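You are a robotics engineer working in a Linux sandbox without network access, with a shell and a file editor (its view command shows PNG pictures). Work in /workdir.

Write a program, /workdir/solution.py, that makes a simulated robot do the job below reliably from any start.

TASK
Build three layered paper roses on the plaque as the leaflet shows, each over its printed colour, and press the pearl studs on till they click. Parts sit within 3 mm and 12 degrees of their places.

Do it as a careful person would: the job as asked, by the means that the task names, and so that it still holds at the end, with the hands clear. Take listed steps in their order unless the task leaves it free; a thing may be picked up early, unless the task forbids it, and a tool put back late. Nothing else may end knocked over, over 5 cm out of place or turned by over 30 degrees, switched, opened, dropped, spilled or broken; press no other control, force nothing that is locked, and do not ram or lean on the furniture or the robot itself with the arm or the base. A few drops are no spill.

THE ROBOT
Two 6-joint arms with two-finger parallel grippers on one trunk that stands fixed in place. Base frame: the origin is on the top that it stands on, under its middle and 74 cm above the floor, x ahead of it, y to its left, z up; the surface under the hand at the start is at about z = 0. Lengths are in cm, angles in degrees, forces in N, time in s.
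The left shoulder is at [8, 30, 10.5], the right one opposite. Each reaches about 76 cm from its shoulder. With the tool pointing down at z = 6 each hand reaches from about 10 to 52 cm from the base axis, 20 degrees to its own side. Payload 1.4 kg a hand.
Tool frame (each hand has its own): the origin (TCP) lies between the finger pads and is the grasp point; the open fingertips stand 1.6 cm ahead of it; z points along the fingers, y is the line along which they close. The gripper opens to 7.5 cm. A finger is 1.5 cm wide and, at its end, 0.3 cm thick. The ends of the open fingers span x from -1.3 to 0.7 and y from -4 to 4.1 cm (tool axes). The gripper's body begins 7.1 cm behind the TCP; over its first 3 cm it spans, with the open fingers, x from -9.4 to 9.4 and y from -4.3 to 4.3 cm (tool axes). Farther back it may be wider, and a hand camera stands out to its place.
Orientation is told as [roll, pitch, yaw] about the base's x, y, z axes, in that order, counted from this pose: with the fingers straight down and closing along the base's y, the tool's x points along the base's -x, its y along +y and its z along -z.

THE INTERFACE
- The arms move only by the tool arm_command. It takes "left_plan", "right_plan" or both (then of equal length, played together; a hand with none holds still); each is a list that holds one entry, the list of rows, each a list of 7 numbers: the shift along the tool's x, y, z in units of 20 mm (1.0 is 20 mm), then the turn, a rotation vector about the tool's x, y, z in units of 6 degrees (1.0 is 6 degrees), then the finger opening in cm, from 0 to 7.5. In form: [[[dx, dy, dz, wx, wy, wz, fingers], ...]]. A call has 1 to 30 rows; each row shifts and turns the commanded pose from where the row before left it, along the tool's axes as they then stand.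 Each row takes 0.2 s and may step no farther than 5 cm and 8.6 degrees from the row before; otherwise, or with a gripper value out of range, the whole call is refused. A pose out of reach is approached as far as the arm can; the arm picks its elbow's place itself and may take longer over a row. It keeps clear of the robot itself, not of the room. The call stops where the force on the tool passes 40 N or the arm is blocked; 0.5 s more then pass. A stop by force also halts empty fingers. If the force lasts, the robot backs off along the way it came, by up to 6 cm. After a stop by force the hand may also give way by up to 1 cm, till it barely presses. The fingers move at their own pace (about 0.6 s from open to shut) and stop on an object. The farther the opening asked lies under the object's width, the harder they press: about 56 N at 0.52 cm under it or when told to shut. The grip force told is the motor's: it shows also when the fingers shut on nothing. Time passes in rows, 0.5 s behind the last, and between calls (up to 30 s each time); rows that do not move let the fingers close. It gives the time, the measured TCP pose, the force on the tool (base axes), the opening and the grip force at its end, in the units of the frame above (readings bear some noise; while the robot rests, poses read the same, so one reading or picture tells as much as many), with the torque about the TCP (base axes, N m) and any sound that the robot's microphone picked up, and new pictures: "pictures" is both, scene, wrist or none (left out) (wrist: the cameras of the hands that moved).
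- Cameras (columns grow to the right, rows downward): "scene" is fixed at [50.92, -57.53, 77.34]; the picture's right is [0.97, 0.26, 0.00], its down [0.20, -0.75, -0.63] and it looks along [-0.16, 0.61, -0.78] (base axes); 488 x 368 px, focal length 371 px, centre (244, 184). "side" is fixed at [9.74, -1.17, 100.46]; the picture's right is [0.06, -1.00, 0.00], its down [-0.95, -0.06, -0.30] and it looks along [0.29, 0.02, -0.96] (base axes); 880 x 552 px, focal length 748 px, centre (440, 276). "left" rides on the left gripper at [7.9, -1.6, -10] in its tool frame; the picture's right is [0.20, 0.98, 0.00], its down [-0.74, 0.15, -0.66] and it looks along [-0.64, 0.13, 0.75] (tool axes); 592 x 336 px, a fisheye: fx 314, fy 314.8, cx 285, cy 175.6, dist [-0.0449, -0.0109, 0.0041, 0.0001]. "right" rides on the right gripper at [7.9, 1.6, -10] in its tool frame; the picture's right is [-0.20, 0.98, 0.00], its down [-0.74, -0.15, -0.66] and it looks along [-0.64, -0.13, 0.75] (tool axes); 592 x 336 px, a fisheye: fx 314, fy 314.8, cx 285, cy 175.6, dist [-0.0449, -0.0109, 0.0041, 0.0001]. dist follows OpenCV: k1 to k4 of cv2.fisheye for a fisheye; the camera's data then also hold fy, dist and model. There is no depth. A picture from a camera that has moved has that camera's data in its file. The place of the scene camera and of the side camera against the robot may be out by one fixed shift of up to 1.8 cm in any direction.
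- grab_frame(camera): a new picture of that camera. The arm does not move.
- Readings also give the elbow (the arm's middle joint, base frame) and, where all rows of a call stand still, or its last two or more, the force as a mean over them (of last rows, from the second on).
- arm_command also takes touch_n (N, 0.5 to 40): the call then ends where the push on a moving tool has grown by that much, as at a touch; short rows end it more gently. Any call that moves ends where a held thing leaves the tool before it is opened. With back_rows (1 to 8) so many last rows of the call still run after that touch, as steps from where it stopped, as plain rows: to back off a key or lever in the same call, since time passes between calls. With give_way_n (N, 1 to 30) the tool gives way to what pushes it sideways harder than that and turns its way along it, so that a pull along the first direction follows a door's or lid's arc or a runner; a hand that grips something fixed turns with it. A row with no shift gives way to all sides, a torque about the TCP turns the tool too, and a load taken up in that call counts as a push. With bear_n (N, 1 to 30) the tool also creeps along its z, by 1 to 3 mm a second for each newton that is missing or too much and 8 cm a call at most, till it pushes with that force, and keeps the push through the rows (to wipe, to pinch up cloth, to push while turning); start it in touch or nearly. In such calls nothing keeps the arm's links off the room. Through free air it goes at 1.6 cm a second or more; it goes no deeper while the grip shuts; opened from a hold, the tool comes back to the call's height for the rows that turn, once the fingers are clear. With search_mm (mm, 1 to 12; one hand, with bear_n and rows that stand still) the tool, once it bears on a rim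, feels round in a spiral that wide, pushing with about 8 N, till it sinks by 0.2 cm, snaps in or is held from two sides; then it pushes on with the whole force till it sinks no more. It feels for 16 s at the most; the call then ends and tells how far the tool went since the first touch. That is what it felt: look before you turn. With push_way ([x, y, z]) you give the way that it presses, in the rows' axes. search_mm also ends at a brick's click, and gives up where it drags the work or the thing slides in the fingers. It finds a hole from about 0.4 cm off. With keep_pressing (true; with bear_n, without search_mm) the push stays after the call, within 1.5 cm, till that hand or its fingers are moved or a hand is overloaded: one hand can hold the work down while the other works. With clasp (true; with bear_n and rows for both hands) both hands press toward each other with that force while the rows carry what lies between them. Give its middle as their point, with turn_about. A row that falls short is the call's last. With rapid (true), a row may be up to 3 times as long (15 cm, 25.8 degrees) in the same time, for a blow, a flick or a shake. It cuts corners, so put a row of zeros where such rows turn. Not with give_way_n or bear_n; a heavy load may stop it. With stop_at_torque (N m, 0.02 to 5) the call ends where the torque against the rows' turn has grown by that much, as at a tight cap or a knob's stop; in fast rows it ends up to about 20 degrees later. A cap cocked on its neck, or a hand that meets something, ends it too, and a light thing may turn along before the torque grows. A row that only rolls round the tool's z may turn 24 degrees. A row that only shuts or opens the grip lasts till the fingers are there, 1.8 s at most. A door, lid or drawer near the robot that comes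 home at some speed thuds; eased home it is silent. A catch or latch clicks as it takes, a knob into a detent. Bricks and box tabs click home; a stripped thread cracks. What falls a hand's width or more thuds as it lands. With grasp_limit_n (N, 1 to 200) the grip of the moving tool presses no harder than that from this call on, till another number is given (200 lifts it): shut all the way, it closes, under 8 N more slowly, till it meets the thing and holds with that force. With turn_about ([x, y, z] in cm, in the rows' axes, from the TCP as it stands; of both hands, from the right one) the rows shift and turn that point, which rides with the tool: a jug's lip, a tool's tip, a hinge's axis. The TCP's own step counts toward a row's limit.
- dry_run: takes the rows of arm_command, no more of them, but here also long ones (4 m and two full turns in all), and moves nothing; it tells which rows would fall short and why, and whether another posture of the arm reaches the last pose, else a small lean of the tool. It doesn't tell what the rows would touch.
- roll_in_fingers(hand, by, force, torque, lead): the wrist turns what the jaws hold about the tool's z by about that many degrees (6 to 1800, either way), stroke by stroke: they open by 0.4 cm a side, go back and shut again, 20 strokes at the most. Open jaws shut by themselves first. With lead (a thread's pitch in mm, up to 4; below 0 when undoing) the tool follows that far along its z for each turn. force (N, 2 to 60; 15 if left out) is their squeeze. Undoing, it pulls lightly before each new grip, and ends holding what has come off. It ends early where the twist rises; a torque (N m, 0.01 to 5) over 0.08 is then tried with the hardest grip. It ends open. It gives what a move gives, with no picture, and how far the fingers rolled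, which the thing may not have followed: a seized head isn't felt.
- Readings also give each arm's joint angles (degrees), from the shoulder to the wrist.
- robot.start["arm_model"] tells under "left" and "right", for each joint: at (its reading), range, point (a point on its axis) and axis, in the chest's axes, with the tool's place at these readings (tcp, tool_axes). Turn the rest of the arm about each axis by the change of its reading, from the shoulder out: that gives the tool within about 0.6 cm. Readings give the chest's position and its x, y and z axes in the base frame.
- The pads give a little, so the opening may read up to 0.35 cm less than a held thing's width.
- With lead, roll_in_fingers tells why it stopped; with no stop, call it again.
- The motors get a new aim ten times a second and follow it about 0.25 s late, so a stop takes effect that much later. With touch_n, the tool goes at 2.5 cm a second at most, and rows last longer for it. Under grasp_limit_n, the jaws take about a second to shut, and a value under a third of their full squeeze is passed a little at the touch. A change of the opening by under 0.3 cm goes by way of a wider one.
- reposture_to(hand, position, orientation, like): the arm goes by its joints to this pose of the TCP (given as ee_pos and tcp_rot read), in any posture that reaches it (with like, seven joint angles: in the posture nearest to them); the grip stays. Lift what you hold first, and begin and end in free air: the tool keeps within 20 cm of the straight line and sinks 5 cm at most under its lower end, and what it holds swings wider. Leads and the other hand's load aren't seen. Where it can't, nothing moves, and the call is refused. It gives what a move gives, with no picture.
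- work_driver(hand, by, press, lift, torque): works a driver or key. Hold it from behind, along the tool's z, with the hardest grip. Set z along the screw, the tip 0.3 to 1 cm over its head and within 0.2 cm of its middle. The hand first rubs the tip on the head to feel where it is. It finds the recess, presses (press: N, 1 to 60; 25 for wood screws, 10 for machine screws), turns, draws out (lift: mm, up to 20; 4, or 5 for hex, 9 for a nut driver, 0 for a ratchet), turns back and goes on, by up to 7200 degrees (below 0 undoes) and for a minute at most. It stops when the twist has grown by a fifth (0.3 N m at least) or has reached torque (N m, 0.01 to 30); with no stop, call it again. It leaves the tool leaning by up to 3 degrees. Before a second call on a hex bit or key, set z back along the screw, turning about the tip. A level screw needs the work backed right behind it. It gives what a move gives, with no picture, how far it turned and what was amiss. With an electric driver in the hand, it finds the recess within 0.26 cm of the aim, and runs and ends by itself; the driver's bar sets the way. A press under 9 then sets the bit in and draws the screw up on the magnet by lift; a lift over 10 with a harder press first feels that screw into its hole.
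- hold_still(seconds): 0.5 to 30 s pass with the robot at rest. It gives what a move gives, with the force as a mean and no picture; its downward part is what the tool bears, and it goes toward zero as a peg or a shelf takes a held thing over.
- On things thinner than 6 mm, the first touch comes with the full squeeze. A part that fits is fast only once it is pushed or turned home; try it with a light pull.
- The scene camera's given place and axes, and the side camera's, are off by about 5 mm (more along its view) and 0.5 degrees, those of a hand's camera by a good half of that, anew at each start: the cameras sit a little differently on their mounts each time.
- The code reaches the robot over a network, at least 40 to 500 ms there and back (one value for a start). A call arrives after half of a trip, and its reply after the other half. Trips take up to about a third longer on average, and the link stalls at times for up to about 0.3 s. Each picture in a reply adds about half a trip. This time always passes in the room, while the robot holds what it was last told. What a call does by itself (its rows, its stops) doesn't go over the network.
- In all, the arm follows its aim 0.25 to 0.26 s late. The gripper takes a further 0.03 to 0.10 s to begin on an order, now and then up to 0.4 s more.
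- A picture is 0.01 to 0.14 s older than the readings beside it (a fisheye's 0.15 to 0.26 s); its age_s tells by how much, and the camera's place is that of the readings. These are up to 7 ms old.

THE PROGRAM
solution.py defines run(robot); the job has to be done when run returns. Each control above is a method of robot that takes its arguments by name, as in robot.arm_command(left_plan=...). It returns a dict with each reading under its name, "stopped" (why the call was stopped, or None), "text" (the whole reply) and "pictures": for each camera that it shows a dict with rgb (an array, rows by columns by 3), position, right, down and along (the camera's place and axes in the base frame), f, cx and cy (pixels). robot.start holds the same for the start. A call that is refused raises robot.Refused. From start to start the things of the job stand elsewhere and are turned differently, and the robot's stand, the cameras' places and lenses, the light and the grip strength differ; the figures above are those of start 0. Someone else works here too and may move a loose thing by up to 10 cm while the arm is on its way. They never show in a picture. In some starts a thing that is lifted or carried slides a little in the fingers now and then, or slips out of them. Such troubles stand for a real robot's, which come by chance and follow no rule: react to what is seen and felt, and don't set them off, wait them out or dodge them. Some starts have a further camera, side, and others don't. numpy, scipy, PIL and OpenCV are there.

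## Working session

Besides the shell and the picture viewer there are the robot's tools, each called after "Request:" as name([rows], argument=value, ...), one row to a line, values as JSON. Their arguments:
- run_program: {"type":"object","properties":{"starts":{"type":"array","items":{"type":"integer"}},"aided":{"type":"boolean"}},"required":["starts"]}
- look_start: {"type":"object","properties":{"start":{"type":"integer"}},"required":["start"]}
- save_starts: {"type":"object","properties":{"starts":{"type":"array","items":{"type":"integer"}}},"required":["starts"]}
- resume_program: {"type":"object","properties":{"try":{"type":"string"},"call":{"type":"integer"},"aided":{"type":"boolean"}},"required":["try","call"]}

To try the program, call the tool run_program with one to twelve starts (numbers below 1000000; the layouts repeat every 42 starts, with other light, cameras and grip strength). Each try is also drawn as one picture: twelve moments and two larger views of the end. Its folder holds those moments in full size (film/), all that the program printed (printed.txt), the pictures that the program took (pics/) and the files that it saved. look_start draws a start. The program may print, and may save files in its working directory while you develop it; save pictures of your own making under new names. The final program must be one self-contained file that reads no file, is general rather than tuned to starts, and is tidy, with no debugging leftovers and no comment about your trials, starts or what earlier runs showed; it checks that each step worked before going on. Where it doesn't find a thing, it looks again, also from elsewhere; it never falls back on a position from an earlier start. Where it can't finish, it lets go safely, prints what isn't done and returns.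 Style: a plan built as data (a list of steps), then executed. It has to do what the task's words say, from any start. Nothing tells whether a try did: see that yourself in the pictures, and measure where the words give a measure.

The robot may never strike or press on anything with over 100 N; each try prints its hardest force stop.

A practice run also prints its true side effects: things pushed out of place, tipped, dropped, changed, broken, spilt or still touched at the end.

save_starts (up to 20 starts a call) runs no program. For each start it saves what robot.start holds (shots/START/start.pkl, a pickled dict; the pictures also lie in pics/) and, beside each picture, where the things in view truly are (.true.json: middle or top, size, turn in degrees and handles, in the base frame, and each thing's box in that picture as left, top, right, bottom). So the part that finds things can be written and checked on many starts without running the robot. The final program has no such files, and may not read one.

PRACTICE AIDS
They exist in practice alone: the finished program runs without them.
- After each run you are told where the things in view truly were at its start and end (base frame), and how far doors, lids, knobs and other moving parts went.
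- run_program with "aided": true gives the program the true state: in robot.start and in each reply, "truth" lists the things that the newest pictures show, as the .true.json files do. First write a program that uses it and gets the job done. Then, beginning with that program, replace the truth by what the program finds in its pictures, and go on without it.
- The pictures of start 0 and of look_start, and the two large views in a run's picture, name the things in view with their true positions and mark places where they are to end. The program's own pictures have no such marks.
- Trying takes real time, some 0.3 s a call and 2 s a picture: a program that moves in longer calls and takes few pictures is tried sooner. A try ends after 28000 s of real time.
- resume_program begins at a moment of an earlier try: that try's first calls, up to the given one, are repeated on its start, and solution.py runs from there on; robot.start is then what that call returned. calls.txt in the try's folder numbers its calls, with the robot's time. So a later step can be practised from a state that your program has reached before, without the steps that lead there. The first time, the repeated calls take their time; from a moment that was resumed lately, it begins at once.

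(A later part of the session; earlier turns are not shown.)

```bash
cd /workdir && cat src/f_room.py src/g_spot.py src/h_grasp.py
```

```text
# ---------------------------------------------------------------- the room

CELL = 0.5
MAP_X, MAP_Y = np.arange(-8, 82, CELL), np.arange(-90, 90, CELL)
MAP = np.dstack([*np.meshgrid(MAP_X, MAP_Y, indexing="ij"), np.zeros((len(MAP_X), len(MAP_Y)))])
STAND_SLOPE, STAND_HEIGHT, STAND_DEPTH = 63 * DEG, 28, 16
TRAVEL_HEIGHT = 6.8
TRAY_FLOOR, TRAY_RIM = 0.4, 1.2
BASE_PLATE_HALF = np.array([3.7, 10])

# Balls (x, y, z, radius) that cover the gripper's body and its camera, in the tool frame.
HAND_BALLS = np.array([(x, y, -9.3, 2.3) for x in (-7.2, -4.2, -1.2) for y in (-2.8, 0, 2.8)]
                      + [(8.2, y, -10.3, 2.8) for y in (-1.8, 1.8)] + [(3.5, 0, -11.5, 2.5), (-4.4, 0, -12.5, 3.6)])


def cells(points):
    rows = np.round((np.asarray(points)[..., :2] - MAP[0, 0, :2]) / CELL).astype(int)
    return tuple(np.moveaxis(np.clip(rows, 0, np.subtract(MAP.shape[:2], 1)), -1, 0))


def is_table(colours):
    balance = (colours[..., 0] - colours[..., 2]) / colours[..., 1].clip(1)
    return (abs(greenness(colours) - 0.16) < 0.075) & (abs(balance) < 0.1) & (colours[..., 1] > 35)


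def is_tray(colours):
    red, green, blue = np.moveaxis(colours, -1, 0)
    return (blue > 1.07 * red) & (blue < 1.45 * red) & (blue > 0.98 * green) & (red < green) & (green < 150)


def rectangle(half, height):
    corners = np.array([(1, 1), (1, -1), (-1, -1), (-1, 1), (1, 1)]) * half
    line = np.concatenate([np.linspace(a, b, int(norm(a - b) / 0.2)) for a, b in zip(corners, corners[1:])])
    return np.c_[line, np.full(len(line), height)]


def outside(frame, half, points):
    """How far points lie outside of a rectangle; below zero within it."""
    return (abs(carry(inverse(frame), points)[..., :2]) - half).max(-1)


def find_trays(mask):
    """The pose and the half size of each tray on the map."""
    trays = []
    labels, count = ndimage.label(ndimage.binary_opening(mask, np.ones((5, 5))))
    for label in range(1, count + 1):
        middle, size, angle = cv2.minAreaRect(MAP[labels == label][:, :2].astype(np.float32))
        if min(size) > 15:
            trays.append((pose(turn(Z * angle * DEG), [*middle, 0]), np.array(size) / 2))
    return trays


def finger_points(opening):
    """Points on both fingers, in the tool frame."""
    points = [np.linspace(solid[k], solid[k + 4], 5) for solid in FINGER_SOLIDS for k in range(4)]
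    points = np.concatenate(points + [[(0.05, 0, FINGERTIP), (0.05, 0.27, FINGERTIP)]]) + Y * opening / 2
    return np.r_[points, points * [1, -1, 1]]


def drawn_in(joints, share):
    """These joints with the arm drawn some way toward a high, compact posture."""
    return np.r_[joints[0], joints[1:4] + share * (np.radians([5, 88, 80]) - joints[1:4]), joints[4:]]


def most_unlike(postures, count):
    """The first of these postures and those that differ most from it and each other."""
    chosen = postures[:1]
    while len(chosen) < min(count, len(postures)):
        chosen.append(max(postures, key=lambda joints: min(norm(joints - other) for other in chosen)))
    return chosen


class Room:
    """The table top, the leaflet stands at its back and the wall, as seen from above."""

    def __init__(self, views, bases, plaque):
        table, tray, seen = np.zeros((3, *MAP.shape[:2]))
        for view in views:
            pixels = view.pixels(MAP + Z * 0.6)
            colours = view.sample(pixels, cv2.blur(view.rgb, (3, 3)))
            shown = view.shows(pixels) * (view.frame[2, 3] / norm(MAP - view.frame[:3, 3], axis=2)) ** 4
            table, tray, seen = table + shown * is_table(colours), tray + shown * is_tray(colours), seen + shown
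        labels, _ = ndimage.label(ndimage.binary_opening(ndimage.binary_closing(table + tray > 0), iterations=3))
        self.top = ndimage.binary_fill_holes(labels == np.bincount(labels[labels > 0]).argmax())
        self.plaque, self.trays = plaque, find_trays(self.top & (tray > 0.5 * seen))
        known = [outside(*box, MAP) < 1 for box in self.trays + [(plaque, PLAQUE_HALF)]]
        self.cluttered = ndimage.binary_opening((table < 0.3 * seen) & ~np.any(known, 0), np.ones((12, 12)))
        back = np.where(self.top, MAP[..., 0], 0).max(0)
        back = ndimage.grey_closing(back, 24)
        self.foot = np.percentile(back[back > 30], 15)
        self.wall = max(self.foot + STAND_DEPTH, np.percentile(back, 90) - 1)
        self.beside_stand = (ndimage.distance_transform_edt(back > self.foot + 4) - 1) * CELL
        self.bases = bases

    def floor(self, place):
        """The height of what a thing at this place lies on."""
        if outside(self.plaque, PLAQUE_HALF, place) < 0:
            return PLAQUE_TOP
        return TRAY_FLOOR if any(outside(*tray, place) < -0.25 for tray in self.trays) else 0.0

    def from_edges(self, places):
        """How far places are from the nearest edge of a tray or of the plaque."""
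        return np.min([abs(outside(*box, places)) for box in self.trays + [(self.plaque, PLAQUE_HALF)]], axis=0)

    def edges(self):
        """Points on the low things that stand on the table."""
        rims = [carry(frame, rectangle(half - inset, TRAY_RIM)) for frame, half in self.trays for inset in (0.1, 0.5)]
        others = MAP[self.cluttered & ~ndimage.binary_erosion(self.cluttered)] + Z * 2
        plates = [rectangle(BASE_PLATE_HALF, 0.8) + [*base, 0] for base in self.bases]
        pins = carry(self.plaque, [(*pin, PIN_HEIGHT) for pin in PINS.values()])
        return np.concatenate([*rims, *plates, others, pins, carry(self.plaque, rectangle(PLAQUE_HALF, 0))])

    def gaps(self, points):
        """How far each point is from the stands, the wall and the robot's posts."""
        x, z = points[:, 0], points[:, 2]
        front = (self.foot - x) * np.sin(STAND_SLOPE) + z * np.cos(STAND_SLOPE)
        stand = np.maximum.reduce([front, self.beside_stand[cells(points)[1]], z - STAND_HEIGHT])
        mast = norm(points[:, :2], axis=1) - np.interp(z, (4, 10), (4.7, 2.4))
        posts = [norm(points[:, :2] - base, axis=1) - 3.8 for base in self.bases]
        return np.minimum.reduce([stand, self.wall - x, mast, *posts])

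    def on_robot(self, place):
        """Whether a place lies on the mast's foot or on an arm's base plate."""
        return norm(place[:2]) < 6.5 or any((abs(place[:2] - base) < BASE_PLATE_HALF + 0.7).all() for base in self.bases)

    def toward_robot(self, place):
        """The direction from a place to the nearest of the robot's posts."""
        return np.r_[unit(min((post - place[:2] for post in [np.zeros(2), *self.bases]), key=norm)), 0]

    def clearance(self, arm, joints, opening=WIDE_OPEN):
        """How far the arm and its load are from anything tall, and its hand's body from the table."""
        places, wrist, ideal = arm.linkage.chain(joints + joint_errors(joints, arm.error))
        tool = arm.tool_at(joints)
        links = carry(inverse(ideal), np.r_[carry(wrist, [X * 0, X * 4.5]), np.linspace(places[2], places[1], 4)[:3]])
        middles, radii = carry(tool, np.r_[HAND_BALLS[:, :3], links]), np.r_[HAND_BALLS[:, 3], 3.6, 3.6, 4.5, 4, 4]
        fingers = carry(tool, np.r_[finger_points(opening), arm.load_points()])
        return min((np.minimum(self.gaps(middles), middles[:, 2]) - radii).min(), self.gaps(fingers).min() + 1)

    def routes(self, arm, goal):
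        """Lists of joint goals that lead there, those that keep the fingers high and the arm well clear first."""
        def risk(goals):
            legs = zip([arm.joints] + goals, goals)
            path = np.concatenate([np.linspace(a, b, 2 + int(norm((a - b)[:5]) / (2 * DEG) + abs(a - b)[5] * 6))
                                   for a, b in legs])
            tips = np.array([carry(arm.tool_at(joints), fingers)[:, 2].min() for joints in path])
            free = np.array([self.clearance(arm, joints, arm.opening) for joints in path])
            too_low = min(tips[0], tips[-1], TRAVEL_HEIGHT) - 0.4 - tips.min()
            too_near = min(free[0], free[-1], 3) - 0.4 - free.min()
            return 100 * max(too_low, too_near, 0) + (np.maximum(4.5 - free, 0) ** 2).sum() + len(path) / 20

        fingers = finger_points(arm.opening)
        routes = [[goal]] + [[drawn_in(arm.joints, share), drawn_in(goal, share), goal] for share in (0.25, 0.6, 1)]
        risks = [risk(goals) for goals in routes]
        return [routes[k] for k in np.argsort(risks) if risks[k] < min(risks) + 120]

    def vantages(self, arm, point, distances):
        """Joints that show this point ahead of the fingers, from the first distance that has any; steepest first."""
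        bearing = np.arctan2(*(point[:2] - arm.linkage.base)[::-1])
        sight, found = unit(np.array([0, -0.25, 1])), []
        for angles in itertools.product((5, -10, -25, -40), (-30, 0, 30), (-100, -60, 0, 60, 100)):
            turned = turn(Z * bearing) @ Rotation.from_euler("YXZ", angles, degrees=True).as_matrix() @ TOOL_DOWN
            tool = pose(turned, point - turned @ carry(arm.mount, sight * distances[0]))
            joints = arm.solve(tool)
            high = carry(tool, finger_points(WIDE_OPEN))[:, 2].min() > TRAVEL_HEIGHT + 1.4
            if joints is not None and high and self.clearance(arm, joints) > 4:
                found.append((((tool @ arm.mount)[:3, :3] @ sight)[2], joints))
        if not found and distances[1:]:
            return self.vantages(arm, point, distances[1:])
        return [joints for _, joints in sorted(found, key=lambda entry: entry[0])]


# ---------------------------------------------------------------- finding loose parts

KINDS = {"green": ["leaf"], "pearl": ["stud"], **{colour: ["large", "medium", "small"] for colour in PINS}}


class Part:
    """A loose part as it was last seen; worth tells how good that look was."""

    def __init__(self, kind, tint, frame, worth):
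        self.kind, self.tint, self.frame, self.worth = kind, tint, frame, worth
        self.shape, self.spread = SHAPES[kind], np.zeros((6, 6))

    @property
    def place(self):
        return self.frame[:3, 3]

    def refit(self, view, play, reaches=(10, 6, 3, 2)):
        """The part with its pose fitted to this view, having moved by about play; None where it doesn't fit."""
        seen, spread, share = fit_part(view, self.kind, self.tint, inverse(view.frame) @ self.frame,
                                       self.spread + play, reaches)
        fitted = Part(self.kind, self.tint, view.frame @ seen, self.worth)
        fitted.spread = spread
        return fitted if share > 0.5 else None


def silhouette(view, shape, frame):
    pixels = np.clip(view.pixels(carry(frame, shape.corners)), -500, 1000)
    return shape.draw(np.zeros_like(view.free), pixels)


def centroid(mask):
    moments = cv2.moments(mask, True)
    return np.array([moments["m10"], moments["m01"]]) / max(moments["m00"], 1)


def overlay(view, mask, shape, frame):
    """Slides a shape over its floor till it covers the mask; gives how well it does, and its pose."""
    level, goal = carry(frame, Z * shape.height / 2)[2], centroid(mask)
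    drawn = silhouette(view, shape, frame) & view.free
    for _ in range(2):
        if drawn.any():
            frame = pose(at=view.on_level(goal, level) - view.on_level(centroid(drawn), level)) @ frame
            drawn = silhouette(view, shape, frame) & view.free
    return cv2.countNonZero(drawn & mask) / cv2.countNonZero(drawn | mask), frame


def surroundings(view, place, radius):
    """The share of a ring around this place that shows table, tray or plaque."""
    pixels = view.pixels(ring(radius, 0, 36) + place)[None]
    colours = view.sample(pixels)
    ground = is_table(colours) | is_tray(colours)
    if view.plaque is not None:
        ground |= outside(view.plaque, PLAQUE_HALF, view.on_level(pixels, PLAQUE_TOP)) < 1
    return (ground & view.shows(pixels)).sum() / max(view.shows(pixels).sum(), 12)


def recognise(view, room, patch, tint):
    """The part that this patch of one tint shows, or None."""
    middle = view.on_level(patch.mean(0), 1.0)
    distance = norm(middle - view.frame[:3, 3])
    if distance > 58 or view.frame[2, 3] < 0.3 * distance or room.on_robot(middle):
        return None
    mask = np.zeros_like(view.free)
    mask[patch[:, 1], patch[:, 0]] = 1
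    floor, fits = room.floor(middle), []
    for kind in KINDS[tint]:
        shape = SHAPES[kind]
        frames = [pose(turn(Z * angle), [*middle[:2], floor]) for angle in np.arange(0, shape.period, 12 * DEG)]
        if 0.3 < len(patch) / max(cv2.countNonZero(silhouette(view, shape, frames[0])), 1) < 2.2:
            fits += [(*overlay(view, mask, shape, frame), kind) for frame in frames]
    overlap, frame, kind = max(fits, key=lambda fit: fit[0], default=(0, None, None))
    if overlap < (0.4 if tint == "pearl" else 0.55):
        return None
    shown = view.shows(view.pixels(carry(frame, SHAPES[kind].corners))).mean()
    around = surroundings(view, carry(frame, Z * 0.6), SHAPES[kind].radius + 0.9)
    if shown < 0.5 or around < 0.45:
        return None
    part = Part(kind, tint, frame, overlap * shown ** 2 * np.sqrt(around / max(distance, 20)))
    return measure(view, room, part) if distance < 28 else part


def measure(view, room, part):
    """The part's exact pose from a close view. It lies flat on its floor unless it clearly leans."""
    floor, on_edge = room.floor(part.place), room.from_edges(part.place) < part.shape.radius + 0.8
    height = 0.08 + 0.01 * max(0, norm(part.place[:2] - view.arm.linkage.base) - 42)
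    tilt = {"stud": 0.01, "leaf": 0.08 if on_edge else 0.015}.get(part.kind, 0.15 if on_edge else 0.04)
    part.frame = levelled(part.frame, floor)
    fitted = part.refit(view, scatter([0.5, 0.5, height], tilt, 0.3 if part.shape.lobes else 0.001), (8, 6, 4, 3, 2))
    if fitted and lean(fitted.frame) > 3.5 * DEG:
        part.frame = pose(fitted.frame, [*fitted.place[:2], floor + HUB_RADIUS * lean(fitted.frame)])
        return part.refit(view, scatter([0.5, 0.5, height], tilt, 0.1))
    return fitted


def without_roses(view, built, tint):
    """A copy of a view in which what belongs on the plaque and has this tint is hidden."""
    view = copy.copy(view)
    if view.plaque is not None:
        hidden = np.zeros_like(view.free)
        for colour, kinds in built.items():
            if colour == tint:
                hidden |= silhouette(view, PRINT, view.plaque @ seat("leaf", colour))
            for kind in kinds:
                if tint_of(kind, colour) == tint:
                    hidden |= silhouette(view, SHAPES[kind], view.plaque @ seat(kind, colour))
        view.free = view.free & 1 - cv2.dilate(hidden, np.ones((9, 9)))
        if tint == "pearl":
            box = np.r_[rectangle(PLAQUE_HALF, 0), rectangle(PLAQUE_HALF, -PLAQUE_TOP)]
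            view.hide(carry(inverse(view.frame) @ view.plaque, box))
    return view


def spot_parts(view, room, built):
    """All loose parts in this view."""
    views = {tint: without_roses(view, built, tint) for tint in KINDS}
    parts = [recognise(views[tint], room, patch, tint) for tint in KINDS for patch in patches(views[tint], tint)]
    return [part for part in parts if part]


def plainly_in(view, part):
    """Whether this view has to show the part, if it is still there."""
    near = norm(part.place - view.frame[:3, 3]) < min(36, 1.5 * view.frame[2, 3])
    return near and view.shows(view.pixels(carry(part.frame, part.shape.corners))).all()


def merge(known, found):
    """The known parts and those just found; of two sightings of the same part, the better one."""
    for part in found:
        same = [old for old in known if old.tint == part.tint
                and norm(old.place - part.place) < max(old.shape.radius, part.shape.radius, 2)]
        if all(part.worth > 0.9 * old.worth for old in same):
            known = [old for old in known if old not in same] + [part]
    return known


# ---------------------------------------------------------------- choosing a grasp

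# Where a part is held: the height on it, how far below that the fingertips end, its width there, the opening
# to come with, the force, and the step between the directions from which it can be held.
Grip = namedtuple("Grip", "height depth width opening force step")
GRIPS = {"leaf": Grip(0.25, 0.15, 1.5, 2.9, 10, 20), "large": Grip(1.55, 0.65, 5.6, 7.2, 4, 18),
         "medium": Grip(1.45, 0.65, 4.3, 5.9, 4, 18), "small": Grip(1.2, 0.44, 3.1, 4.6, 4, 18),
         "stud": Grip(0.85, 0.08, 1.4, 2.9, 25, 20)}
# The hand's tilts and their cost. Below zero it reaches farther, above zero nearer to the robot.
FINE_TILTS = {0: 0, 10: 0.2, -10: 1, -20: 3}
TILTS = {**FINE_TILTS, 22: 1.5, 32: 2.5, -28: 5, -36: 8, -42: 12}
# A leaf pair's width between fingers that come so many degrees askew of its waist.
LEAF_WIDTHS = {0: 1.5, 20: 2.9, 40: 4.5, 60: 5.9}
DETOUR, SLIDING = 3, 8  # the costs of setting a part down to take it anew, and of sliding it to a better place

# A way to take a part, or with shift to slide it. hold is the tool's pose in the part's frame.
Grasp = namedtuple("Grasp", "cost arm part grip hold joints direct shift", defaults=(False, None))


def skew(kind, around):
    return abs(wrap(around, 180)) if kind == "leaf" else 0


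def grip_for(kind, around):
    width = LEAF_WIDTHS[skew(kind, around)]
    return GRIPS[kind]._replace(width=width, opening=width + 1.5, force=3) if skew(kind, around) else GRIPS[kind]


def hold(kind, tilt, around):
    """The tool's pose in the frame of a part that it holds. A steep hand goes deeper, but not into the floor."""
    grip, steep = GRIPS[kind], tilt not in FINE_TILTS
    turned = turn(Z * around * DEG) @ turn(Y * tilt * DEG) @ TOOL_DOWN
    aside = np.clip(tilt / 60, -0.3, 0.3) * (steep or kind == "stud")
    tool = pose(turned, Z * grip.height) @ pose(at=[aside, 0, grip.depth + 0.2 * steep - FINGERTIP])
    return raised(tool, max(0, -carry(tool, finger_points(0))[:, 2].min()))


def hand_room(tool, things):
    """How far the hand's body stays from these points."""
    apart = norm(carry(tool, HAND_BALLS[:, :3])[:, None] - things, axis=2)
    return (apart - HAND_BALLS[:, 3:]).min(initial=9)


def finger_room(tool, grip, things, floor):
    """How far the fingers stay from the tops of these points and, roughly, from the floor."""
    fingers = carry(tool, np.r_[finger_points(grip.opening), finger_points(grip.width)])
    apart = fingers[fingers[:, 2] < 6, None] - things[norm(things - tool[:3, 3], axis=1) < 9]
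    apart[..., 2] = np.maximum(apart[..., 2], 0)
    return min(norm(apart, axis=2).min(initial=1), fingers[:, 2].min() - floor + 0.85)


def effort(room, arm, tool, opening, spare=4 * DEG):
    """How awkward a pose is for an arm; infinite where it can't or mustn't take it."""
    joints = arm.solve(raised(tool, 1), spare)
    if joints is None:
        return np.inf
    free = room.clearance(arm, joints, opening) - 0.6
    if free < 0.5:
        return np.inf
    cramped = max(0, -joints[1] / DEG - 10) / 8 + max(0, 44 - joints[2] / DEG) / 5
    return max(0, 3 - free) + cramped + joints[4] ** 2 * 2 + joints[5] ** 2 / 4


def stances(room, arm, kind, frame, fine=False):
    """The effort of each way (tilt, around) in which an arm can hold a part at this pose."""
    ways = itertools.product(FINE_TILTS if fine else TILTS, range(0, 360, GRIPS[kind].step))
    efforts = {(tilt, around): effort(room, arm, frame @ hold(kind, tilt, around), grip_for(kind, around).opening)
               for tilt, around in ways if skew(kind, around) in ([0] if fine else LEAF_WIDTHS)}
    return {way: cost for way, cost in efforts.items() if cost < np.inf}


def grasps(room, arms, part, things, at_pin):
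    """All ways to pick a part up, by pin. at_pin holds the arms' stances there; a direct grasp serves there too."""
    things = things[norm(things - part.place, axis=1) < 20]
    doubtful = part.kind == "stud" and room.from_edges(part.place) < 1.3
    period = 360 // part.shape.lobes if part.shape.lobes else GRIPS[part.kind].step
    found = {pin: [] for pin in at_pin}
    for arm in arms:
        for (tilt, around), cost in stances(room, arm, part.kind, part.frame).items():
            grip, holding = grip_for(part.kind, around), hold(part.kind, tilt, around)
            tool = part.frame @ holding
            free = finger_room(tool, grip, things, room.floor(part.place))
            if min(hand_room(tool, things), free) < 0.3:
                continue
            cost += 30 * max(0, 0.85 - free) ** 2 + TILTS[tilt] / 2 + skew(part.kind, around) / 12
            for pin, ways in at_pin.items():
                onward = [(there + TILTS[way[0]], taker is arm and way[0] == tilt and (way[1] - around) % period == 0)
                          for taker in arms for way, there in ways[taker].items()]
                direct = min((there for there, same in onward if same and not doubtful), default=np.inf)
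                anew = DETOUR + min(onward, default=[np.inf])[0]
                if anew < np.inf:
                    joints = arm.solve(raised(tool, 1))
                    found[pin].append(Grasp(cost + min(direct, anew), arm, part, grip, holding, joints, direct <= anew))
    return found


def sliding_ways(room, part, things):
    """The few best shifts that take a part over its floor to more room, without running it into things."""
    def free(shift):
        return nearest.query((outline + shift)[:, :2])[0].min()

    def cost(shift):
        place = part.place + shift
        reach = min(norm(place[:2] - base) for base in room.bases)
        tight = 2 * min(free(shift), 2) + 0.8 * min(room.gaps(place[None])[0], 10)
        return 0.2 * norm(shift) + 0.5 * max(0, reach - 48) - tight

    nearest = KDTree(things[things[:, 2] > part.place[2] - 0.3, :2])
    outline, least = carry(part.frame, part.shape.corners), 0.5
    shifts = [shift for length in (2.5, 5, 7.5) for shift in ring(length, 0, 24)
              if nearest.query(np.linspace(part.place, part.place + shift, 20)[:, :2])[0].min() > 1.1
              and all(free(step) > min(free(0) - 0.15, least) for step in np.linspace(0, shift, 20))]
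    return sorted(shifts, key=cost)[:4]


def slides(room, arms, part, things):
    """Ways to slide a part to more room, with the shut fingertips on its hub."""
    grip, fingers, found = GRIPS[part.kind]._replace(width=0, opening=0), finger_points(0), []
    shifts = sliding_ways(room, part, things) if part.shape.lobes else []
    things = things[norm(things - part.place, axis=1) < 25]
    for angles in itertools.product((0, 20, -20, 35, -35), (0, 20, -20, 38, -38), range(0, 360, 30)):
        turned = pose(Rotation.from_euler("yxz", angles, degrees=True).as_matrix() @ TOOL_DOWN)
        lowest = min(carry(turned, fingers), key=lambda point: point[2])
        tool = pose(turned, part.place + Z * (HUB_HEIGHT - lowest[2]) - (lowest + carry(turned, TIP)) * [0.5, 0.5, 0])
        for arm in arms:
            first = effort(room, arm, tool, 0)
            for rank, shift in enumerate(shifts if first < np.inf else []):
                end = pose(at=shift) @ tool
                cost = SLIDING + first + effort(room, arm, end, 0) / 2 + norm(angles[:2]) / 25 + rank / 2
                if cost < np.inf and all(min(hand_room(at, things), finger_room(at, grip, things, -1)) > 0.5
                                         for at in (tool, end)):
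                    found.append(Grasp(cost, arm, part, grip, inverse(part.frame) @ tool, arm.solve(raised(tool, 1)),
                                       shift=shift))
                    break
    return found


def free_spots(room, parts, arms, goal):
    """Places to set a part down on, those handiest for these arms and the way to the goal first."""
    spots = MAP[::4, ::4].reshape(-1, 3)
    open_ground = ndimage.distance_transform_edt(room.top & ~room.cluttered)[::4, ::4].ravel() * CELL
    free = [open_ground, room.from_edges(spots), outside(room.plaque, PLAQUE_HALF, spots), room.gaps(spots) - 5]
    free += [norm(spots - part.place, axis=1) - part.shape.radius for part in parts]
    free = np.min(free, axis=0)
    cost = np.max([abs(norm(spots[:, :2] - arm.linkage.base, axis=1) - 31) for arm in arms], axis=0)
    cost = np.maximum(cost, 5) - 3 * np.minimum(free, 6) + norm(spots - goal, axis=1) / 12
    return [spots[k] + Z * room.floor(spots[k]) for k in np.argsort(cost) if free[k] > 3.8][:120]
```

```bash
cd /workdir && cat devlog.py ed.py show.py; grep -n "" runs/029_start1/trace.txt | head -90 | cut -c1-220
```

```text
import pickle as _pk, time as _tm, traceback as _tb
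np.set_printoptions(precision=2,suppress=True,linewidth=200,floatmode='fixed',sign=' ')
LOG=[];_F=open('trace.txt','w');_S=[]
def tr(*a): print('#%d'%len(LOG),*a,file=_F,flush=True)
def six(F): return np.r_[F[:3,3],turn_vector(F)/DEG]
class Tap:
    def __init__(s,robot):
        s._r=robot;s.start=robot.start;s.Refused=robot.Refused
    def __getattr__(s,n):
        f=getattr(s._r,n)
        def g(**k):
            r=f(**k);LOG.append(dict(call=n,kw=k,r=r))
            if n!='grab_frame':
                ex=[l[:200] for l in r['text'].split('\n') if not l.startswith(('left_','right_','chest','clock','pictures','every row')) and 'joints allow' not in l and l.strip()]
                ex=[l for l in ex if not l.startswith('stops so far')]
                if ex: tr('     ',n,ex)
            return r
        return g
def wrapm(C,name,after=None,before=None):
    f=getattr(C,name)
    def g(s,*a,**k):
        if before: before(s,*a)
        try: r=f(s,*a,**k)
        except (Trouble,Hopeless) as e:
            if not hasattr(e,'seen'): e.seen=1;tr('  !!',name,e)
            raise
        if after: after(s,r,*a)
        return r
    g.__name__=name;setattr(C,name,g)
def _snap(s,v): v.log=LOG[-1];v.n=len(LOG);v.log.update(arm=s.name,joints=s.joints,width=s.width)
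wrapm(Arm,'snap',_snap)
wrapm(Arm,'develop',lambda s,v,_:v.log.update(frame=v.frame,mount=s.mount,balance=s.balance,error=s.error.copy()))
_fp=fit_part;_Q=[0]
def fit_part(v,k,t,e,sp,re):
    r=_fp(v,k,t,e,sp,re);v.log.setdefault('fits',[]).append((k,t,r[0]));v.log.setdefault('fitargs',[]).append((k,t,e,sp,re,r[2]));_Q[0]=round(r[2],2);return r
_fq=find_plaque
def find_plaque(v,*a):
    r=_fq(v,*a);v.log['plaqueargs']=a
    if r: v.log['plaque']=r[0];v.log['psd']=np.sqrt(np.diag(r[1])[:3])
    return r
_rs=rim_support
def rim_support(v,sh,F):
    r=_rs(v,sh,F);tr('    rim %.2f %d'%(r[0],round(r[1]/DEG)));return r
def _tl(): return [l for l in LOG if l['call']=='grab_frame'][-1]
def _true(kind,colour):
    T=_tl()['r'].get('truth',[]);P=[pose(turn(Z*x['yaw']*DEG),[*x['centre'][:2],PLAQUE_TOP]) for x in T if 'plaque' in x['name']]
    if not P: return None
    S=P[0]@seat(kind,colour);C=[(carry(inverse(S),x['centre'])-Z*x['size'][2]/2,x['tilt'],round(wrap(x['yaw']*DEG-heading(S),SHAPES[kind].period)/DEG)) for x in T if kind in x['name'] and (kind in('leaf','stud') or colour in x['name'])]
    return min(C,key=lambda c:norm(c[0]),default=None)
def _conf(s,r,arm,kind,colour):
    t=_true(kind,colour);tr('  => ',r,t);_tl()['confirm']=(kind,colour,t)
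    _S.append('%s%s%s'%(kind[:2],colour[:2],'' if t is None else '%+d'%t[2]+('' if norm(t[0])<.3 and t[1]<8 else '(BAD)')))
if 'Builder' in globals():
    wrapm(Scout,'survey',lambda s,r:(tr('plaque',s.room.plaque[:2,3],round(heading(s.room.plaque)/DEG),'foot',s.room.foot,'trays',len(s.room.trays),' '.join('%s-%s(%.0f,%.0f)%.2f'%(p.kind[:2],p.tint[:2],*p.place[:2],p.worth) for p in s.parts)),LOG[-1].update(room=dict(s.room.__dict__))))
    wrapm(Scout,'search',before=lambda s,*a:tr('  search',*a))
    wrapm(Scout,'refind_plaque',lambda s,r,a:tr('  refound',s.room.plaque[:2,3],round(heading(s.room.plaque)/DEG)))
    wrapm(Scout,'track_plaque');wrapm(Scout,'travel');wrapm(Arm,'move')
    wrapm(Builder,'mount',before=lambda s,*a:tr('MOUNT',*a))
    wrapm(Builder,'choose',lambda s,g,*a:g and tr('  choose %s cost %.1f tilt %.0f spin %.0f direct %d'%(g.arm.name,g.cost,np.arcsin(g.hold[2,0])/DEG,g.joints[5]/DEG,g.direct),g.grip.width,g.part.place,'' if g.shift is None else g.shift,'lean %.0f'%(lean(g.part.frame)/DEG)))
    wrapm(Builder,'straighten',before=lambda s,*a:tr('  STRAIGHTEN',*a));wrapm(Builder,'slide',before=lambda s,*a:tr('  SLIDE'));wrapm(Builder,'pick_up');wrapm(Arm,'creep',lambda s,r,p,g,m,*a:len(a)==3 and tr('    down',g-carry(s.tool,p),round(s.joints[2]/DEG)))
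    wrapm(Builder,'watch_load',lambda s,v,arm,*a:(v.log.update(held=(arm.load.kind,arm.load.tint,arm.held)),tr('    held',arm.held[:3,3],'lean %.0f'%(lean(arm.tool@arm.held)/DEG),'z %.2f'%(arm.tool@arm.held)[2,3],_Q[0],arm.width)))
    wrapm(Builder,'sight_pin',lambda s,r,arm,c:tr('      tip',r,'sd',_tl()['psd'],'true',(_true(arm.load.kind,c) or [0])[0]-Z*(PIN_HEIGHT-seat(arm.load.kind,c)[2,3]),arm.reply[arm.name+'_force']))
    wrapm(Builder,'set_down',lambda s,r,*a:tr('  set down',s.parts[-1].place))
    wrapm(Builder,'bring_over_pin',lambda s,r,arm,c:tr('  over',np.round(arm.joints/DEG).astype(int)))
    wrapm(Builder,'thread');wrapm(Builder,'press',lambda s,r,arm,*a:tr('  pressed',arm.reply[arm.name+'_force']));wrapm(Builder,'confirm',_conf)
    PLAN=[(getattr(Builder,f.__name__),d) for f,d in PLAN]
def _end():
    seen={};P=None
    for l in LOG:
        T=l['r'].get('truth',[])
        for x in T:
            if 'plaque' in x['name']: P=pose(turn(Z*x['yaw']*DEG),[*x['centre'][:2],PLAQUE_TOP])
        for x in T if any('plaque' in x['name'] for x in T) else []:
            for k in SHAPES:
                for c in PINS:
                    S=P@seat(k,c)
                    if k in x['name'] and (k in('leaf','stud') or c in x['name']):
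                        d=carry(inverse(S),x['centre'])-Z*x['size'][2]/2
                        if norm(d)<1.5: seen[k,c]=norm(d),round(wrap(x['yaw']*DEG-heading(S),SHAPES[k].period)/DEG)*(k!='stud')
    return len(seen),['%s %s %.2f %d'%(*k,*v) for k,v in seen.items() if v[0]>.22 or abs(v[1])>3]
_run=run
def run(robot):
    t=_tm.process_time()
    try: _run(Tap(robot))
    finally:
        try: print('END',_end())
        except Exception as e: print(repr(e))
        _pk.dump((LOG,robot.start),open('log.pkl','wb'));print('cpu %.0f pics %d'%(_tm.process_time()-t,sum('frame' in l for l in LOG)))
def sub(f,a,b,n=1):
    f=f if '.' in f else [x for x in __import__('glob').glob('src/'+f+'_*.py')][0]
    s=open(f).read();assert s.count(a)>=1,(f,a)
    assert n==0 or s.count(a)==1,(f,a,'many')
    open(f,'w').write(s.replace(a,b))
from dev import *
d=glob.glob('runs/'+sys.argv[1])[0];A,V,LOG=replay(d);mode=sys.argv[2];T=[]
want=lambda n:any((int(a.split('-')[0])<=n<=int(a.split('-')[-1])) for a in sys.argv[3:])
for v in V:
    if not want(v.n): continue
    pts=[]
    for k,t,G in v.log.get('fits',[]):
        px=v.lens.pixels(carry(G,SHAPES[k].corners));pts.append(((SHAPES[k].outline(px)[0]@px)[::2],(255,0,0)))
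    if 'plaque' in v.log:
        pts.append((v.lens.pixels(carry(v.log['plaque'],np.r_[border_points()[0][::2],[[*p,PIN_HEIGHT] for p in PINS.values()]])),(0,0,255)))
    x,y=np.round(v.lens.pixels(carry(inverse(v.arm.mount),Z*1.8))).astype(int);rgb=v.rgb.clip(0,255)
    im=crop(rgb,0,0,592,336,1,.8,0,pts) if mode=='f' else crop(rgb,x-49,y-49,x+49,y+49,3,.7,0,pts) if mode=='z' else crop(rgb,x-98,max(0,y-98),x+98,y+98,1.5,.7,0,pts)
    cv2.putText(im,str(v.n),(3,14),0,.5,(0,0,255));T.append(im)
mont(T,3 if mode=='f' else 6,'tmp/m.png')
1:#55 plaque [19.38 -0.43] -42 foot 49.0 trays 2 le-gr(41,28)0.12 le-gr(34,39)0.10 st-pe(50,19)0.04 la-pi(33,30)0.15 la-ye(53,31)0.14 st-pe(28,-42)0.10 sm-pu(42,-40)0.12 me-ye(38,-61)0.04 sm-ye(40,-28)0.14 st-pe(40,1)0.1
2:#55 MOUNT leaf pink
3:#59   choose left cost 12.0 tilt 19 spin 43 direct 0 0 [ 15.21  30.70   0.00] [-1.29  4.83  0.00] lean 0
4:#64   choose left cost 12.0 tilt 17 spin 42 direct 0 0 [ 15.14  31.13   0.01] [-1.29  4.83  0.00] lean 2
5:#64   SLIDE
6:#67     down [ 0.19 -0.04  0.08] 135
7:#71     down [ 0.13  0.04 -0.09] 136
8:#72     down [ 0.15  0.01 -0.09] 136
9:#77       dry_run ["left hand would fall short: row 25 (row 25: the arm would meet the robot's body; short by 1.0 cm and 0.0 degrees; another posture of the arm reaches the last pose)"]
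10:#78   choose left cost 10.1 tilt 17 spin -38 direct 0 0 [13.82 36.09 -0.01] [ 2.50  4.33  0.00] lean 2
11:#84   choose left cost 10.7 tilt 33 spin -38 direct 0 0 [13.83 34.06 -0.01] [ 1.94  7.24  0.00] lean 0
12:#89   choose left cost 10.7 tilt 33 spin -38 direct 0 0 [13.71 34.20 -0.01] [ 1.94  7.24  0.00] lean 0
13:#89   SLIDE
14:#92     down [-0.00 -0.01  0.01] 134
15:#96     down [ 0.02 -0.05 -0.57] 133
16:#99     down [ 0.01 -0.02 -0.95] 131
17:#100   !! slide the fingers don't get down to it
18:#103       dry_run ["left hand would fall short: row 22, 23, 24, 25, 26, 27, 28, 29 (row 22: the arm would meet the robot's body; short by 1.1 cm and 0.0 degrees; another posture of the arm reaches the last pose)"]
19:#104       dry_run ["left hand would fall short: row 22, 23, 24, 25, 26, 27, 28, 29, 30 (row 22: the arm would meet the robot's body; short by 0.4 cm and 1.0 degrees; another posture of the arm reaches the last pose)"
20:#105   choose left cost 11.1 tilt 32 spin 37 direct 0 0 [13.71 34.20 -0.01] [ 0.00  7.50  0.00] lean 0
21:#111       dry_run ["left hand would fall short: row 23, 24, 25 (row 23: the arm would meet the robot's body; short by 1.3 cm and 2.0 degrees; another posture of the arm reaches the last pose)"]
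22:#112   choose left cost 11.1 tilt 31 spin 38 direct 0 0 [13.81 34.08 -0.01] [ 0.00  7.50  0.00] lean 2
23:#112   SLIDE
24:#115     down [-0.01  0.06  0.09] 133
25:#119     down [ 0.04  0.13 -0.16] 133
26:#120     down [ 0.02  0.14 -0.20] 133
27:#125   choose left cost 6.2 tilt 32 spin 32 direct 0 1.5 [13.72 41.64 -0.06]  lean 1
28:#130       dry_run ["left hand would fall short: row 22, 23, 24, 25 (row 22: the arm would meet the robot's body; short by 0.6 cm and 1.0 degrees; no clear posture reaches the last pose from here; it does with the too
29:#131   choose left cost 11.1 tilt 34 spin 38 direct 0 0 [ 13.83  34.09   0.02] [ 0.00  7.50  0.00] lean 2
30:#136   choose left cost 11.1 tilt 33 spin 37 direct 0 0 [13.66 34.04 -0.04] [ 0.00  7.50  0.00] lean 1
31:#136   SLIDE
32:#139     down [ 0.08  0.16 -0.01] 133
33:#143     down [ 0.08  0.15 -0.17] 133
34:#144     down [ 0.06  0.18 -0.21] 133
35:#149   choose left cost 6.2 tilt 32 spin 31 direct 0 1.5 [13.68 41.55 -0.09]  lean 1
36:#154       dry_run ["left hand would fall short: row 22, 23, 24, 25 (row 22: the arm would meet the robot's body; short by 0.6 cm and 1.0 degrees; no clear posture reaches the last pose from here; it does with the too
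37:#155   choose left cost 11.1 tilt 33 spin 38 direct 0 0 [ 13.79  34.02   0.02] [ 0.00  7.50  0.00] lean 1
38:#160   choose left cost 11.1 tilt 33 spin 38 direct 0 0 [13.64 33.91 -0.02] [ 0.00  7.50  0.00] lean 0
39:#160   SLIDE
40:#163     down [ 0.10  0.10 -0.02] 134
41:#167     down [ 0.07  0.11 -0.14] 134
42:#168     down [ 0.06  0.13 -0.17] 134
43:#173   choose left cost 6.1 tilt 32 spin 30 direct 0 1.5 [13.60 41.47 -0.05]  lean 0
44:#178       dry_run ["left hand would fall short: row 22, 23, 24, 25 (row 22: the arm would meet the robot's body; short by 0.6 cm and 1.0 degrees; no clear posture reaches the last pose from here; it does with the too
45:#179   choose left cost 11.1 tilt 34 spin 38 direct 0 0 [ 13.69  33.91   0.01] [ 0.00  7.50  0.00] lean 1
46:#184   choose left cost 11.1 tilt 33 spin 38 direct 0 0 [13.57 33.80 -0.01] [ 0.00  7.50  0.00] lean 0
47:#184   SLIDE
48:#187     down [-0.01  0.06  0.07] 134
49:#191     down [ 0.05  0.12 -0.12] 134
50:#192     down [ 0.04  0.15 -0.17] 134
51:#197   choose left cost 6.0 tilt 32 spin 30 direct 0 1.5 [13.54 41.35 -0.05]  lean 0
52:#202       dry_run ["left hand would fall short: row 22, 23, 24, 25 (row 22: the arm would meet the robot's body; short by 0.5 cm and 1.0 degrees; no clear posture reaches the last pose from here; it does with the too
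53:#203   choose left cost 11.1 tilt 34 spin 38 direct 0 0 [ 13.60  33.71   0.01] [ 0.00  7.50  0.00] lean 1
54:#208   choose left cost 11.1 tilt 33 spin 37 direct 0 0 [13.44 33.62 -0.03] [ 0.00  7.50  0.00] lean 0
55:#208   SLIDE
56:#211     down [ 0.01  0.09 -0.05] 134
57:#215     down [ 0.08  0.13 -0.16] 134
58:#216     down [ 0.07  0.15 -0.19] 134
59:#221   choose left cost 6.1 tilt 32 spin 30 direct 0 1.5 [13.42 41.16 -0.07]  lean 0
60:#226       dry_run ["left hand would fall short: row 22, 23, 24, 25 (row 22: the arm would meet the robot's body; short by 0.5 cm and 1.0 degrees; no clear posture reaches the last pose from here; it does with the too
61:#227   choose left cost 11.1 tilt 33 spin 38 direct 0 0 [ 13.56  33.68   0.00] [ 0.00  7.50  0.00] lean 0
62:#232   choose left cost 11.1 tilt 33 spin 37 direct 0 0 [13.41 33.62 -0.01] [ 0.00  7.50  0.00] lean 0
63:#232   SLIDE
64:#235     down [ 0.03  0.04 -0.04] 135
65:#239     down [ 0.04  0.08 -0.14] 135
66:#240     down [ 0.03  0.07 -0.17] 135
67:#245   choose left cost 6.0 tilt 32 spin 30 direct 0 1.5 [13.40 41.10 -0.05]  lean 0
68:#250       dry_run ["left hand would fall short: row 22, 23, 24, 25 (row 22: the arm would meet the robot's body; short by 0.5 cm and 1.0 degrees; no clear posture reaches the last pose from here; it does with the too
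69:#251   choose left cost 11.1 tilt 33 spin 38 direct 0 0 [ 13.52  33.58   0.01] [ 0.00  7.50  0.00] lean 0
70:#256   choose left cost 11.1 tilt 33 spin 38 direct 0 0 [13.39 33.49 -0.02] [ 0.00  7.50  0.00] lean 0
71:#256   SLIDE
72:#259     down [ 0.01  0.04  0.10] 135
73:#263     down [ 0.06  0.11 -0.19] 135
74:#264     down [ 0.04  0.11 -0.23] 135
75:#269   choose left cost 6.2 tilt 32 spin 30 direct 0 1.5 [13.35 41.01 -0.09]  lean 0
76:#274       dry_run ["left hand would fall short: row 22, 23, 24, 25 (row 22: the arm would meet the robot's body; short by 0.5 cm and 1.0 degrees; no clear posture reaches the last pose from here; it does with the too
77:#275   choose left cost 11.1 tilt 33 spin 38 direct 0 0 [ 13.47  33.54   0.01] [ 0.00  7.50  0.00] lean 0
78:#280   choose left cost 11.1 tilt 33 spin 38 direct 0 0 [13.35 33.42 -0.04] [ 0.00  7.50  0.00] lean 0
79:#280   SLIDE
80:#283     down [ 0.02  0.08 -0.06] 135
81:#287     down [ 0.07  0.11 -0.15] 135
82:#288     down [ 0.04  0.11 -0.18] 135
83:#293   choose left cost 6.1 tilt 32 spin 30 direct 0 1.5 [13.31 40.95 -0.06]  lean 0
84:#298       dry_run ["left hand would fall short: row 22, 23, 24, 25 (row 22: the arm would meet the robot's body; short by 0.4 cm and 1.0 degrees; no clear posture reaches the last pose from here; it does with the too
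85:#299   choose left cost 11.1 tilt 33 spin 38 direct 0 0 [ 13.42  33.46   0.02] [ 0.00  7.50  0.00] lean 0
86:#304   choose left cost 11.1 tilt 33 spin 37 direct 0 0 [13.30 33.40 -0.01] [ 0.00  7.50  0.00] lean 0
87:#304   SLIDE
88:#307     down [ 0.05  0.01 -0.02] 135
89:#311     down [ 0.07  0.10 -0.15] 135
90:#312     down [ 0.07  0.08 -0.19] 135
```

```bash
cd /workdir && cat steps.py dev.py jl.py && python steps.py 029_start1 66-76 | cut -c1-230; python steps.py 029_start1 114-124 | cut -c1-230
```

```text
from dev import *
np.set_printoptions(precision=2,suppress=True,linewidth=220,floatmode='fixed',sign=' ')
d=glob.glob('runs/'+sys.argv[1])[0];A,V,LOG=replay(d,lambda n:0)
for rng in sys.argv[2:]:
    a,b=map(int,rng.split('-'));arm=A[[l for l in LOG[:b] if 'arm' in l][-1]['arm']];ref=None;print()
    for i in range(a-1,b):
        l=LOG[i];r=l['r']
        if 'left_ee_pos' in r:
            arm.note(r);tip=carry(arm.tool,Z*FINGERTIP)
            if ref is None: ref=tip;R=arm.tool[:3,:3];j0=arm.joints
            rows=l['kw'].get(arm.name+'_plan',[[[0]*7]])[0]
            print(i+1,l['call'][:5],len(rows),'open %.2f w %.2f'%(rows[-1][6],arm.width),'tip(tool axes)',(tip-ref)@R,'z %.2f'%tip[2],'dj',(arm.joints-j0)/DEG,r[arm.name+'_force'],r.get('heard',''),(r['stopped'] or '')[:60])
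        else: print(i+1,l['call'])
import glob,pickle,json,sys,os,time
for f in sorted(glob.glob('src/*.py')): exec(compile(open(f).read(),f,'exec'))
from mont import mont
np.set_printoptions(precision=3,suppress=True,linewidth=200)
def looks(d):
    LOG,s=pickle.load(open(d+'/log.pkl','rb'))
    L=[l for l in LOG if 'look' in l]
    for l in L: l['pic']=l['look']['pictures'][l['arm']]
    return L,s
def readpose(r,n): return pose(Rotation.from_euler('xyz',r[n+'_tcp_rot'],degrees=True).as_matrix()@TOOL_DOWN,r[n+'_ee_pos'])
def crop(rgb,x0,y0,x1,y1,s,gamma=1,grid=0,pts=()):
    im=(255*(rgb[y0:y1,x0:x1,::-1]/255.)**gamma).astype(np.uint8)
    im=cv2.resize(im,None,fx=s,fy=s,interpolation=cv2.INTER_CUBIC)
    if grid:
        for x in range(-(-x0//grid)*grid,x1,grid):
            for y in range(-(-y0//grid)*grid,y1,grid):
                cv2.drawMarker(im,(int((x-x0+.5)*s),int((y-y0+.5)*s)),(0,0,255),0,5)
                cv2.putText(im,str(y),(0,int((y-y0+.5)*s)),0,.35,(255,0,0))
            cv2.putText(im,str(x),(int((x-x0+.5)*s)-10,10),0,.35,(255,0,0))
    for P,col in pts:
        for p in np.reshape(P,(-1,2)):
            if np.isfinite(p).all() and abs(p).max()<3000: cv2.circle(im,(int(((p[0]-x0+.5)*s-.5)*16),int(((p[1]-y0+.5)*s-.5)*16)),16 if s>1.5 else 8,col,-1,cv2.LINE_AA,4)
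    return im
class Rb: pass
def replay(d,want=None):
    """views of a run, with the final mount, balance and calibration"""
    LOG,s=pickle.load(open(d+'/log.pkl','rb'));rb=Rb();rb.start=s;A={n:Arm(rb,n) for n in ('left','right')};V=[]
    A['left'].partner,A['right'].partner=A['right'],A['left']
    for l in LOG:
        if 'frame' in l: a=A[l['arm']];a.mount,a.balance,a.error=l['mount'],l['balance'],l['error'] if len(l['error'])>20 else np.r_[l['error'][6:9],np.zeros(9),l['error'][:6],np.zeros(5)]
    for i,l in enumerate(LOG):
        if 'left_ee_pos' in l['r']: last=l['r']
        if 'joints' in l and (want is None or want(i+1)):
            a=A[l['arm']];a.partner.note(last);v=View(l['r']['pictures'][a.name]);v.joints,v.width,v.partner_joints=l['joints'],l['width'],a.partner.joints;a.develop(v);v.log=l;v.arm=a;v.n=i+1;v.truth=l['r'].get('truth',[]);V.append(v)
    return A,V,LOG
def plaque_of(V):
    for v in V[12:]+V:
        f=find_plaque(v,spot_plaque(v,dict.fromkeys(PINS,0)),PINS,scatter(2,.07,.1),(12,8,4,2))
        if f: P=v.frame@f[0];return pose(turn(Z*heading(P)),[*P[:2,3],PLAQUE_TOP])
def kt(name):
    k=[k for k in SHAPES if k in name]
    if not k or 'block' in name: return None,None
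    k=k[0];return k,{'leaf':'green','stud':'pearl'}.get(k) or name.split()[1]
def tile(v,k,t,F,size=220,zoom=.6):
    px=v.lens.pixels(carry(F,SHAPES[k].corners));c=(px.min(0)+px.max(0))/2;s=int(np.ptp(px,axis=0).max()*zoom)+4;c=np.round(c)
    im=cv2.resize(cv2.getRectSubPix(np.clip(255*(v.rgb/255)**.7,0,255).astype(np.uint8)[...,::-1].copy(),(2*s+1,2*s+1),tuple(c)),(size,size),interpolation=cv2.INTER_CUBIC)
    w,n=SHAPES[k].outline(px);_,e,_,_=match_outline(v,SHAPES[k],t,F,2)
    h=find_hole(v,F) if k!='stud' else None
    for P,col in ((w@px,(255,0,0)),(e,(0,0,255)),(v.lens.pixels(carry(F,[Z*HUB_HEIGHT])),(255,255,0)),([] if h is None else [h],(0,0,255))):
        for p in P: cv2.circle(im,tuple(int(x) for x in ((p-c+s+.5)*size/(2*s+1)-.5)*16),10,col,-1,cv2.LINE_AA,4)
    return im
from dev import *
np.set_printoptions(precision=1,suppress=True,linewidth=220,floatmode='fixed',sign=' ')
d=glob.glob('runs/'+sys.argv[1])[0];A,V,LOG=replay(d,lambda n:0);s=pickle.load(open(d+'/log.pkl','rb'))[1]
C={n:readpose(s,n) for n in A};want=lambda n:any((int(a.split('-')[0])<=n<=int(a.split('-')[-1])) for a in sys.argv[2:]);J={n:np.zeros(6) for n in A};Q=dict(J)
for i,l in enumerate(LOG):
    r=l['r']
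    for n,a in A.items():
        if l['call']=='reposture_to' and l['kw']['hand']==n: C[n]=readpose(r,n)
        if l['call']=='arm_command' and n+'_plan' in l['kw']:
            for row in l['kw'][n+'_plan'][0]: C[n]=nudged(C[n],np.array(row[:6])*np.repeat([2,6*DEG],3))
            a.note(r);q=a.linkage.solve(C[n])
            if q is None: continue
            if want(i+1): print(i+1,len(l['kw'][n+'_plan'][0]),'tip',carry(a.tool,Z*1.6),'dcmd',(q-Q[n])/DEG,'dj',(a.joints-J[n])/DEG,'lead',(q-a.joints)/DEG)
            J[n],Q[n]=a.joints,q

66 grab_frame
67 arm_c 5 open 0.00 w 0.00 tip(tool axes) [ 0.00  0.00  0.00] z 1.06 dj [ 0.00  0.00  0.00  0.00  0.00  0.00] [1.2, -2.4, 2.9]  
68 arm_c 4 open 0.00 w 0.00 tip(tool axes) [-0.06 -0.17  0.24] z 0.77 dj [ 0.08  1.11  0.05 -0.62 -0.28 -0.12] [-0.7, -0.4, 3.7]  
69 arm_c 3 open 0.00 w 0.00 tip(tool axes) [-0.06 -0.18  0.23] z 0.78 dj [ 0.13  1.01  0.08 -0.67 -0.39 -0.46] [4.9, 1.0, 0.1]  
70 arm_c 3 open 0.00 w 0.00 tip(tool axes) [-0.05 -0.18  0.22] z 0.78 dj [ 0.04  0.61  0.23 -0.77 -0.35 -0.36] [4.7, 1.2, 0.6]  
71 arm_c 3 open 0.00 w 0.00 tip(tool axes) [-0.06 -0.19  0.22] z 0.78 dj [ 0.21  0.64  0.22 -0.78 -0.45 -0.45] [4.7, 0.1, 0.2]  
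72 arm_c 3 open 0.00 w 0.00 tip(tool axes) [-0.07 -0.16  0.22] z 0.78 dj [ 0.18  0.61  0.24 -0.77 -0.33 -0.39] [0.0, -1.9, -0.4]  
73 arm_c 21 open 0.00 w 0.00 tip(tool axes) [-3.23  3.19  0.66] z 0.58 dj [ 13.38   3.66  -1.58  -1.47   5.82 -12.12] [-2.6, -5.1, 2.8]  
74 repos 1 open 0.00 w 0.00 tip(tool axes) [-3.22  3.22  0.65] z 0.60 dj [ 13.35   3.55  -1.54  -1.44   5.94 -12.06] [-0.2, -0.5, 0.2]  
75 arm_c 5 open 0.00 w 0.00 tip(tool axes) [-2.83  3.66 -0.39] z 1.80 dj [ 13.38  -1.09  -1.69   0.78   5.83 -12.13] [3.7, 1.2, -1.9]  
76 arm_c 6 open 0.00 w 0.00 tip(tool axes) [-0.77  5.81 -5.19] z 7.45 dj [ 12.93 -12.84  -8.02  13.70   5.76 -11.75] [-0.4, 0.9, -3.7]  

114 grab_frame
115 arm_c 4 open 0.00 w 0.00 tip(tool axes) [ 0.00  0.00  0.00] z 1.10 dj [ 0.00  0.00  0.00  0.00  0.00  0.00] [-1.2, -0.1, 3.0]  
116 arm_c 4 open 0.00 w 0.00 tip(tool axes) [-0.05 -0.02  0.21] z 0.91 dj [ 0.00  1.01  0.03 -0.28  0.02  0.01] [-1.6, 0.4, 5.2]  
117 arm_c 3 open 0.00 w 0.00 tip(tool axes) [-0.05 -0.03  0.21] z 0.91 dj [-0.08  1.03 -0.00 -0.27  0.03  0.00] [-2.1, 0.7, 3.7]  
118 arm_c 3 open 0.00 w 0.00 tip(tool axes) [-0.06 -0.03  0.20] z 0.91 dj [-0.10  0.97  0.00 -0.28  0.07  0.06] [-0.9, 1.5, 1.0]  
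119 arm_c 3 open 0.00 w 0.00 tip(tool axes) [-0.06 -0.03  0.20] z 0.91 dj [-0.10  0.97  0.00 -0.28  0.07  0.06] [0.5, 3.1, 1.3]  
120 arm_c 3 open 0.00 w 0.00 tip(tool axes) [-0.02 -0.03  0.17] z 0.95 dj [-0.06  0.96 -0.04 -0.17 -0.03  0.06] [0.6, 2.6, -0.9]  
121 arm_c 29 open 0.00 w 0.00 tip(tool axes) [-5.06  0.47 -4.10] z 1.53 dj [  7.93  12.80 -16.94   8.13   5.10  -5.94] [-0.7, -6.7, 4.2]  
122 repos 1 open 0.00 w 0.00 tip(tool axes) [-4.98  0.43 -4.11] z 1.57 dj [  7.87  12.77 -16.92   8.22   4.94  -5.87] [0.0, 0.0, 0.7]  
123 arm_c 4 open 0.00 w 0.00 tip(tool axes) [-4.33  0.83 -4.92] z 2.68 dj [  7.77   9.87 -16.87   9.78   4.90  -5.76] [1.9, 2.2, -2.6]  
124 arm_c 9 open 0.00 w 0.00 tip(tool axes) [-1.55  2.53 -8.46] z 7.49 dj [  8.91 -12.34 -14.27  11.92   2.90  -8.93] [3.6, 4.8, 1.6]  
```

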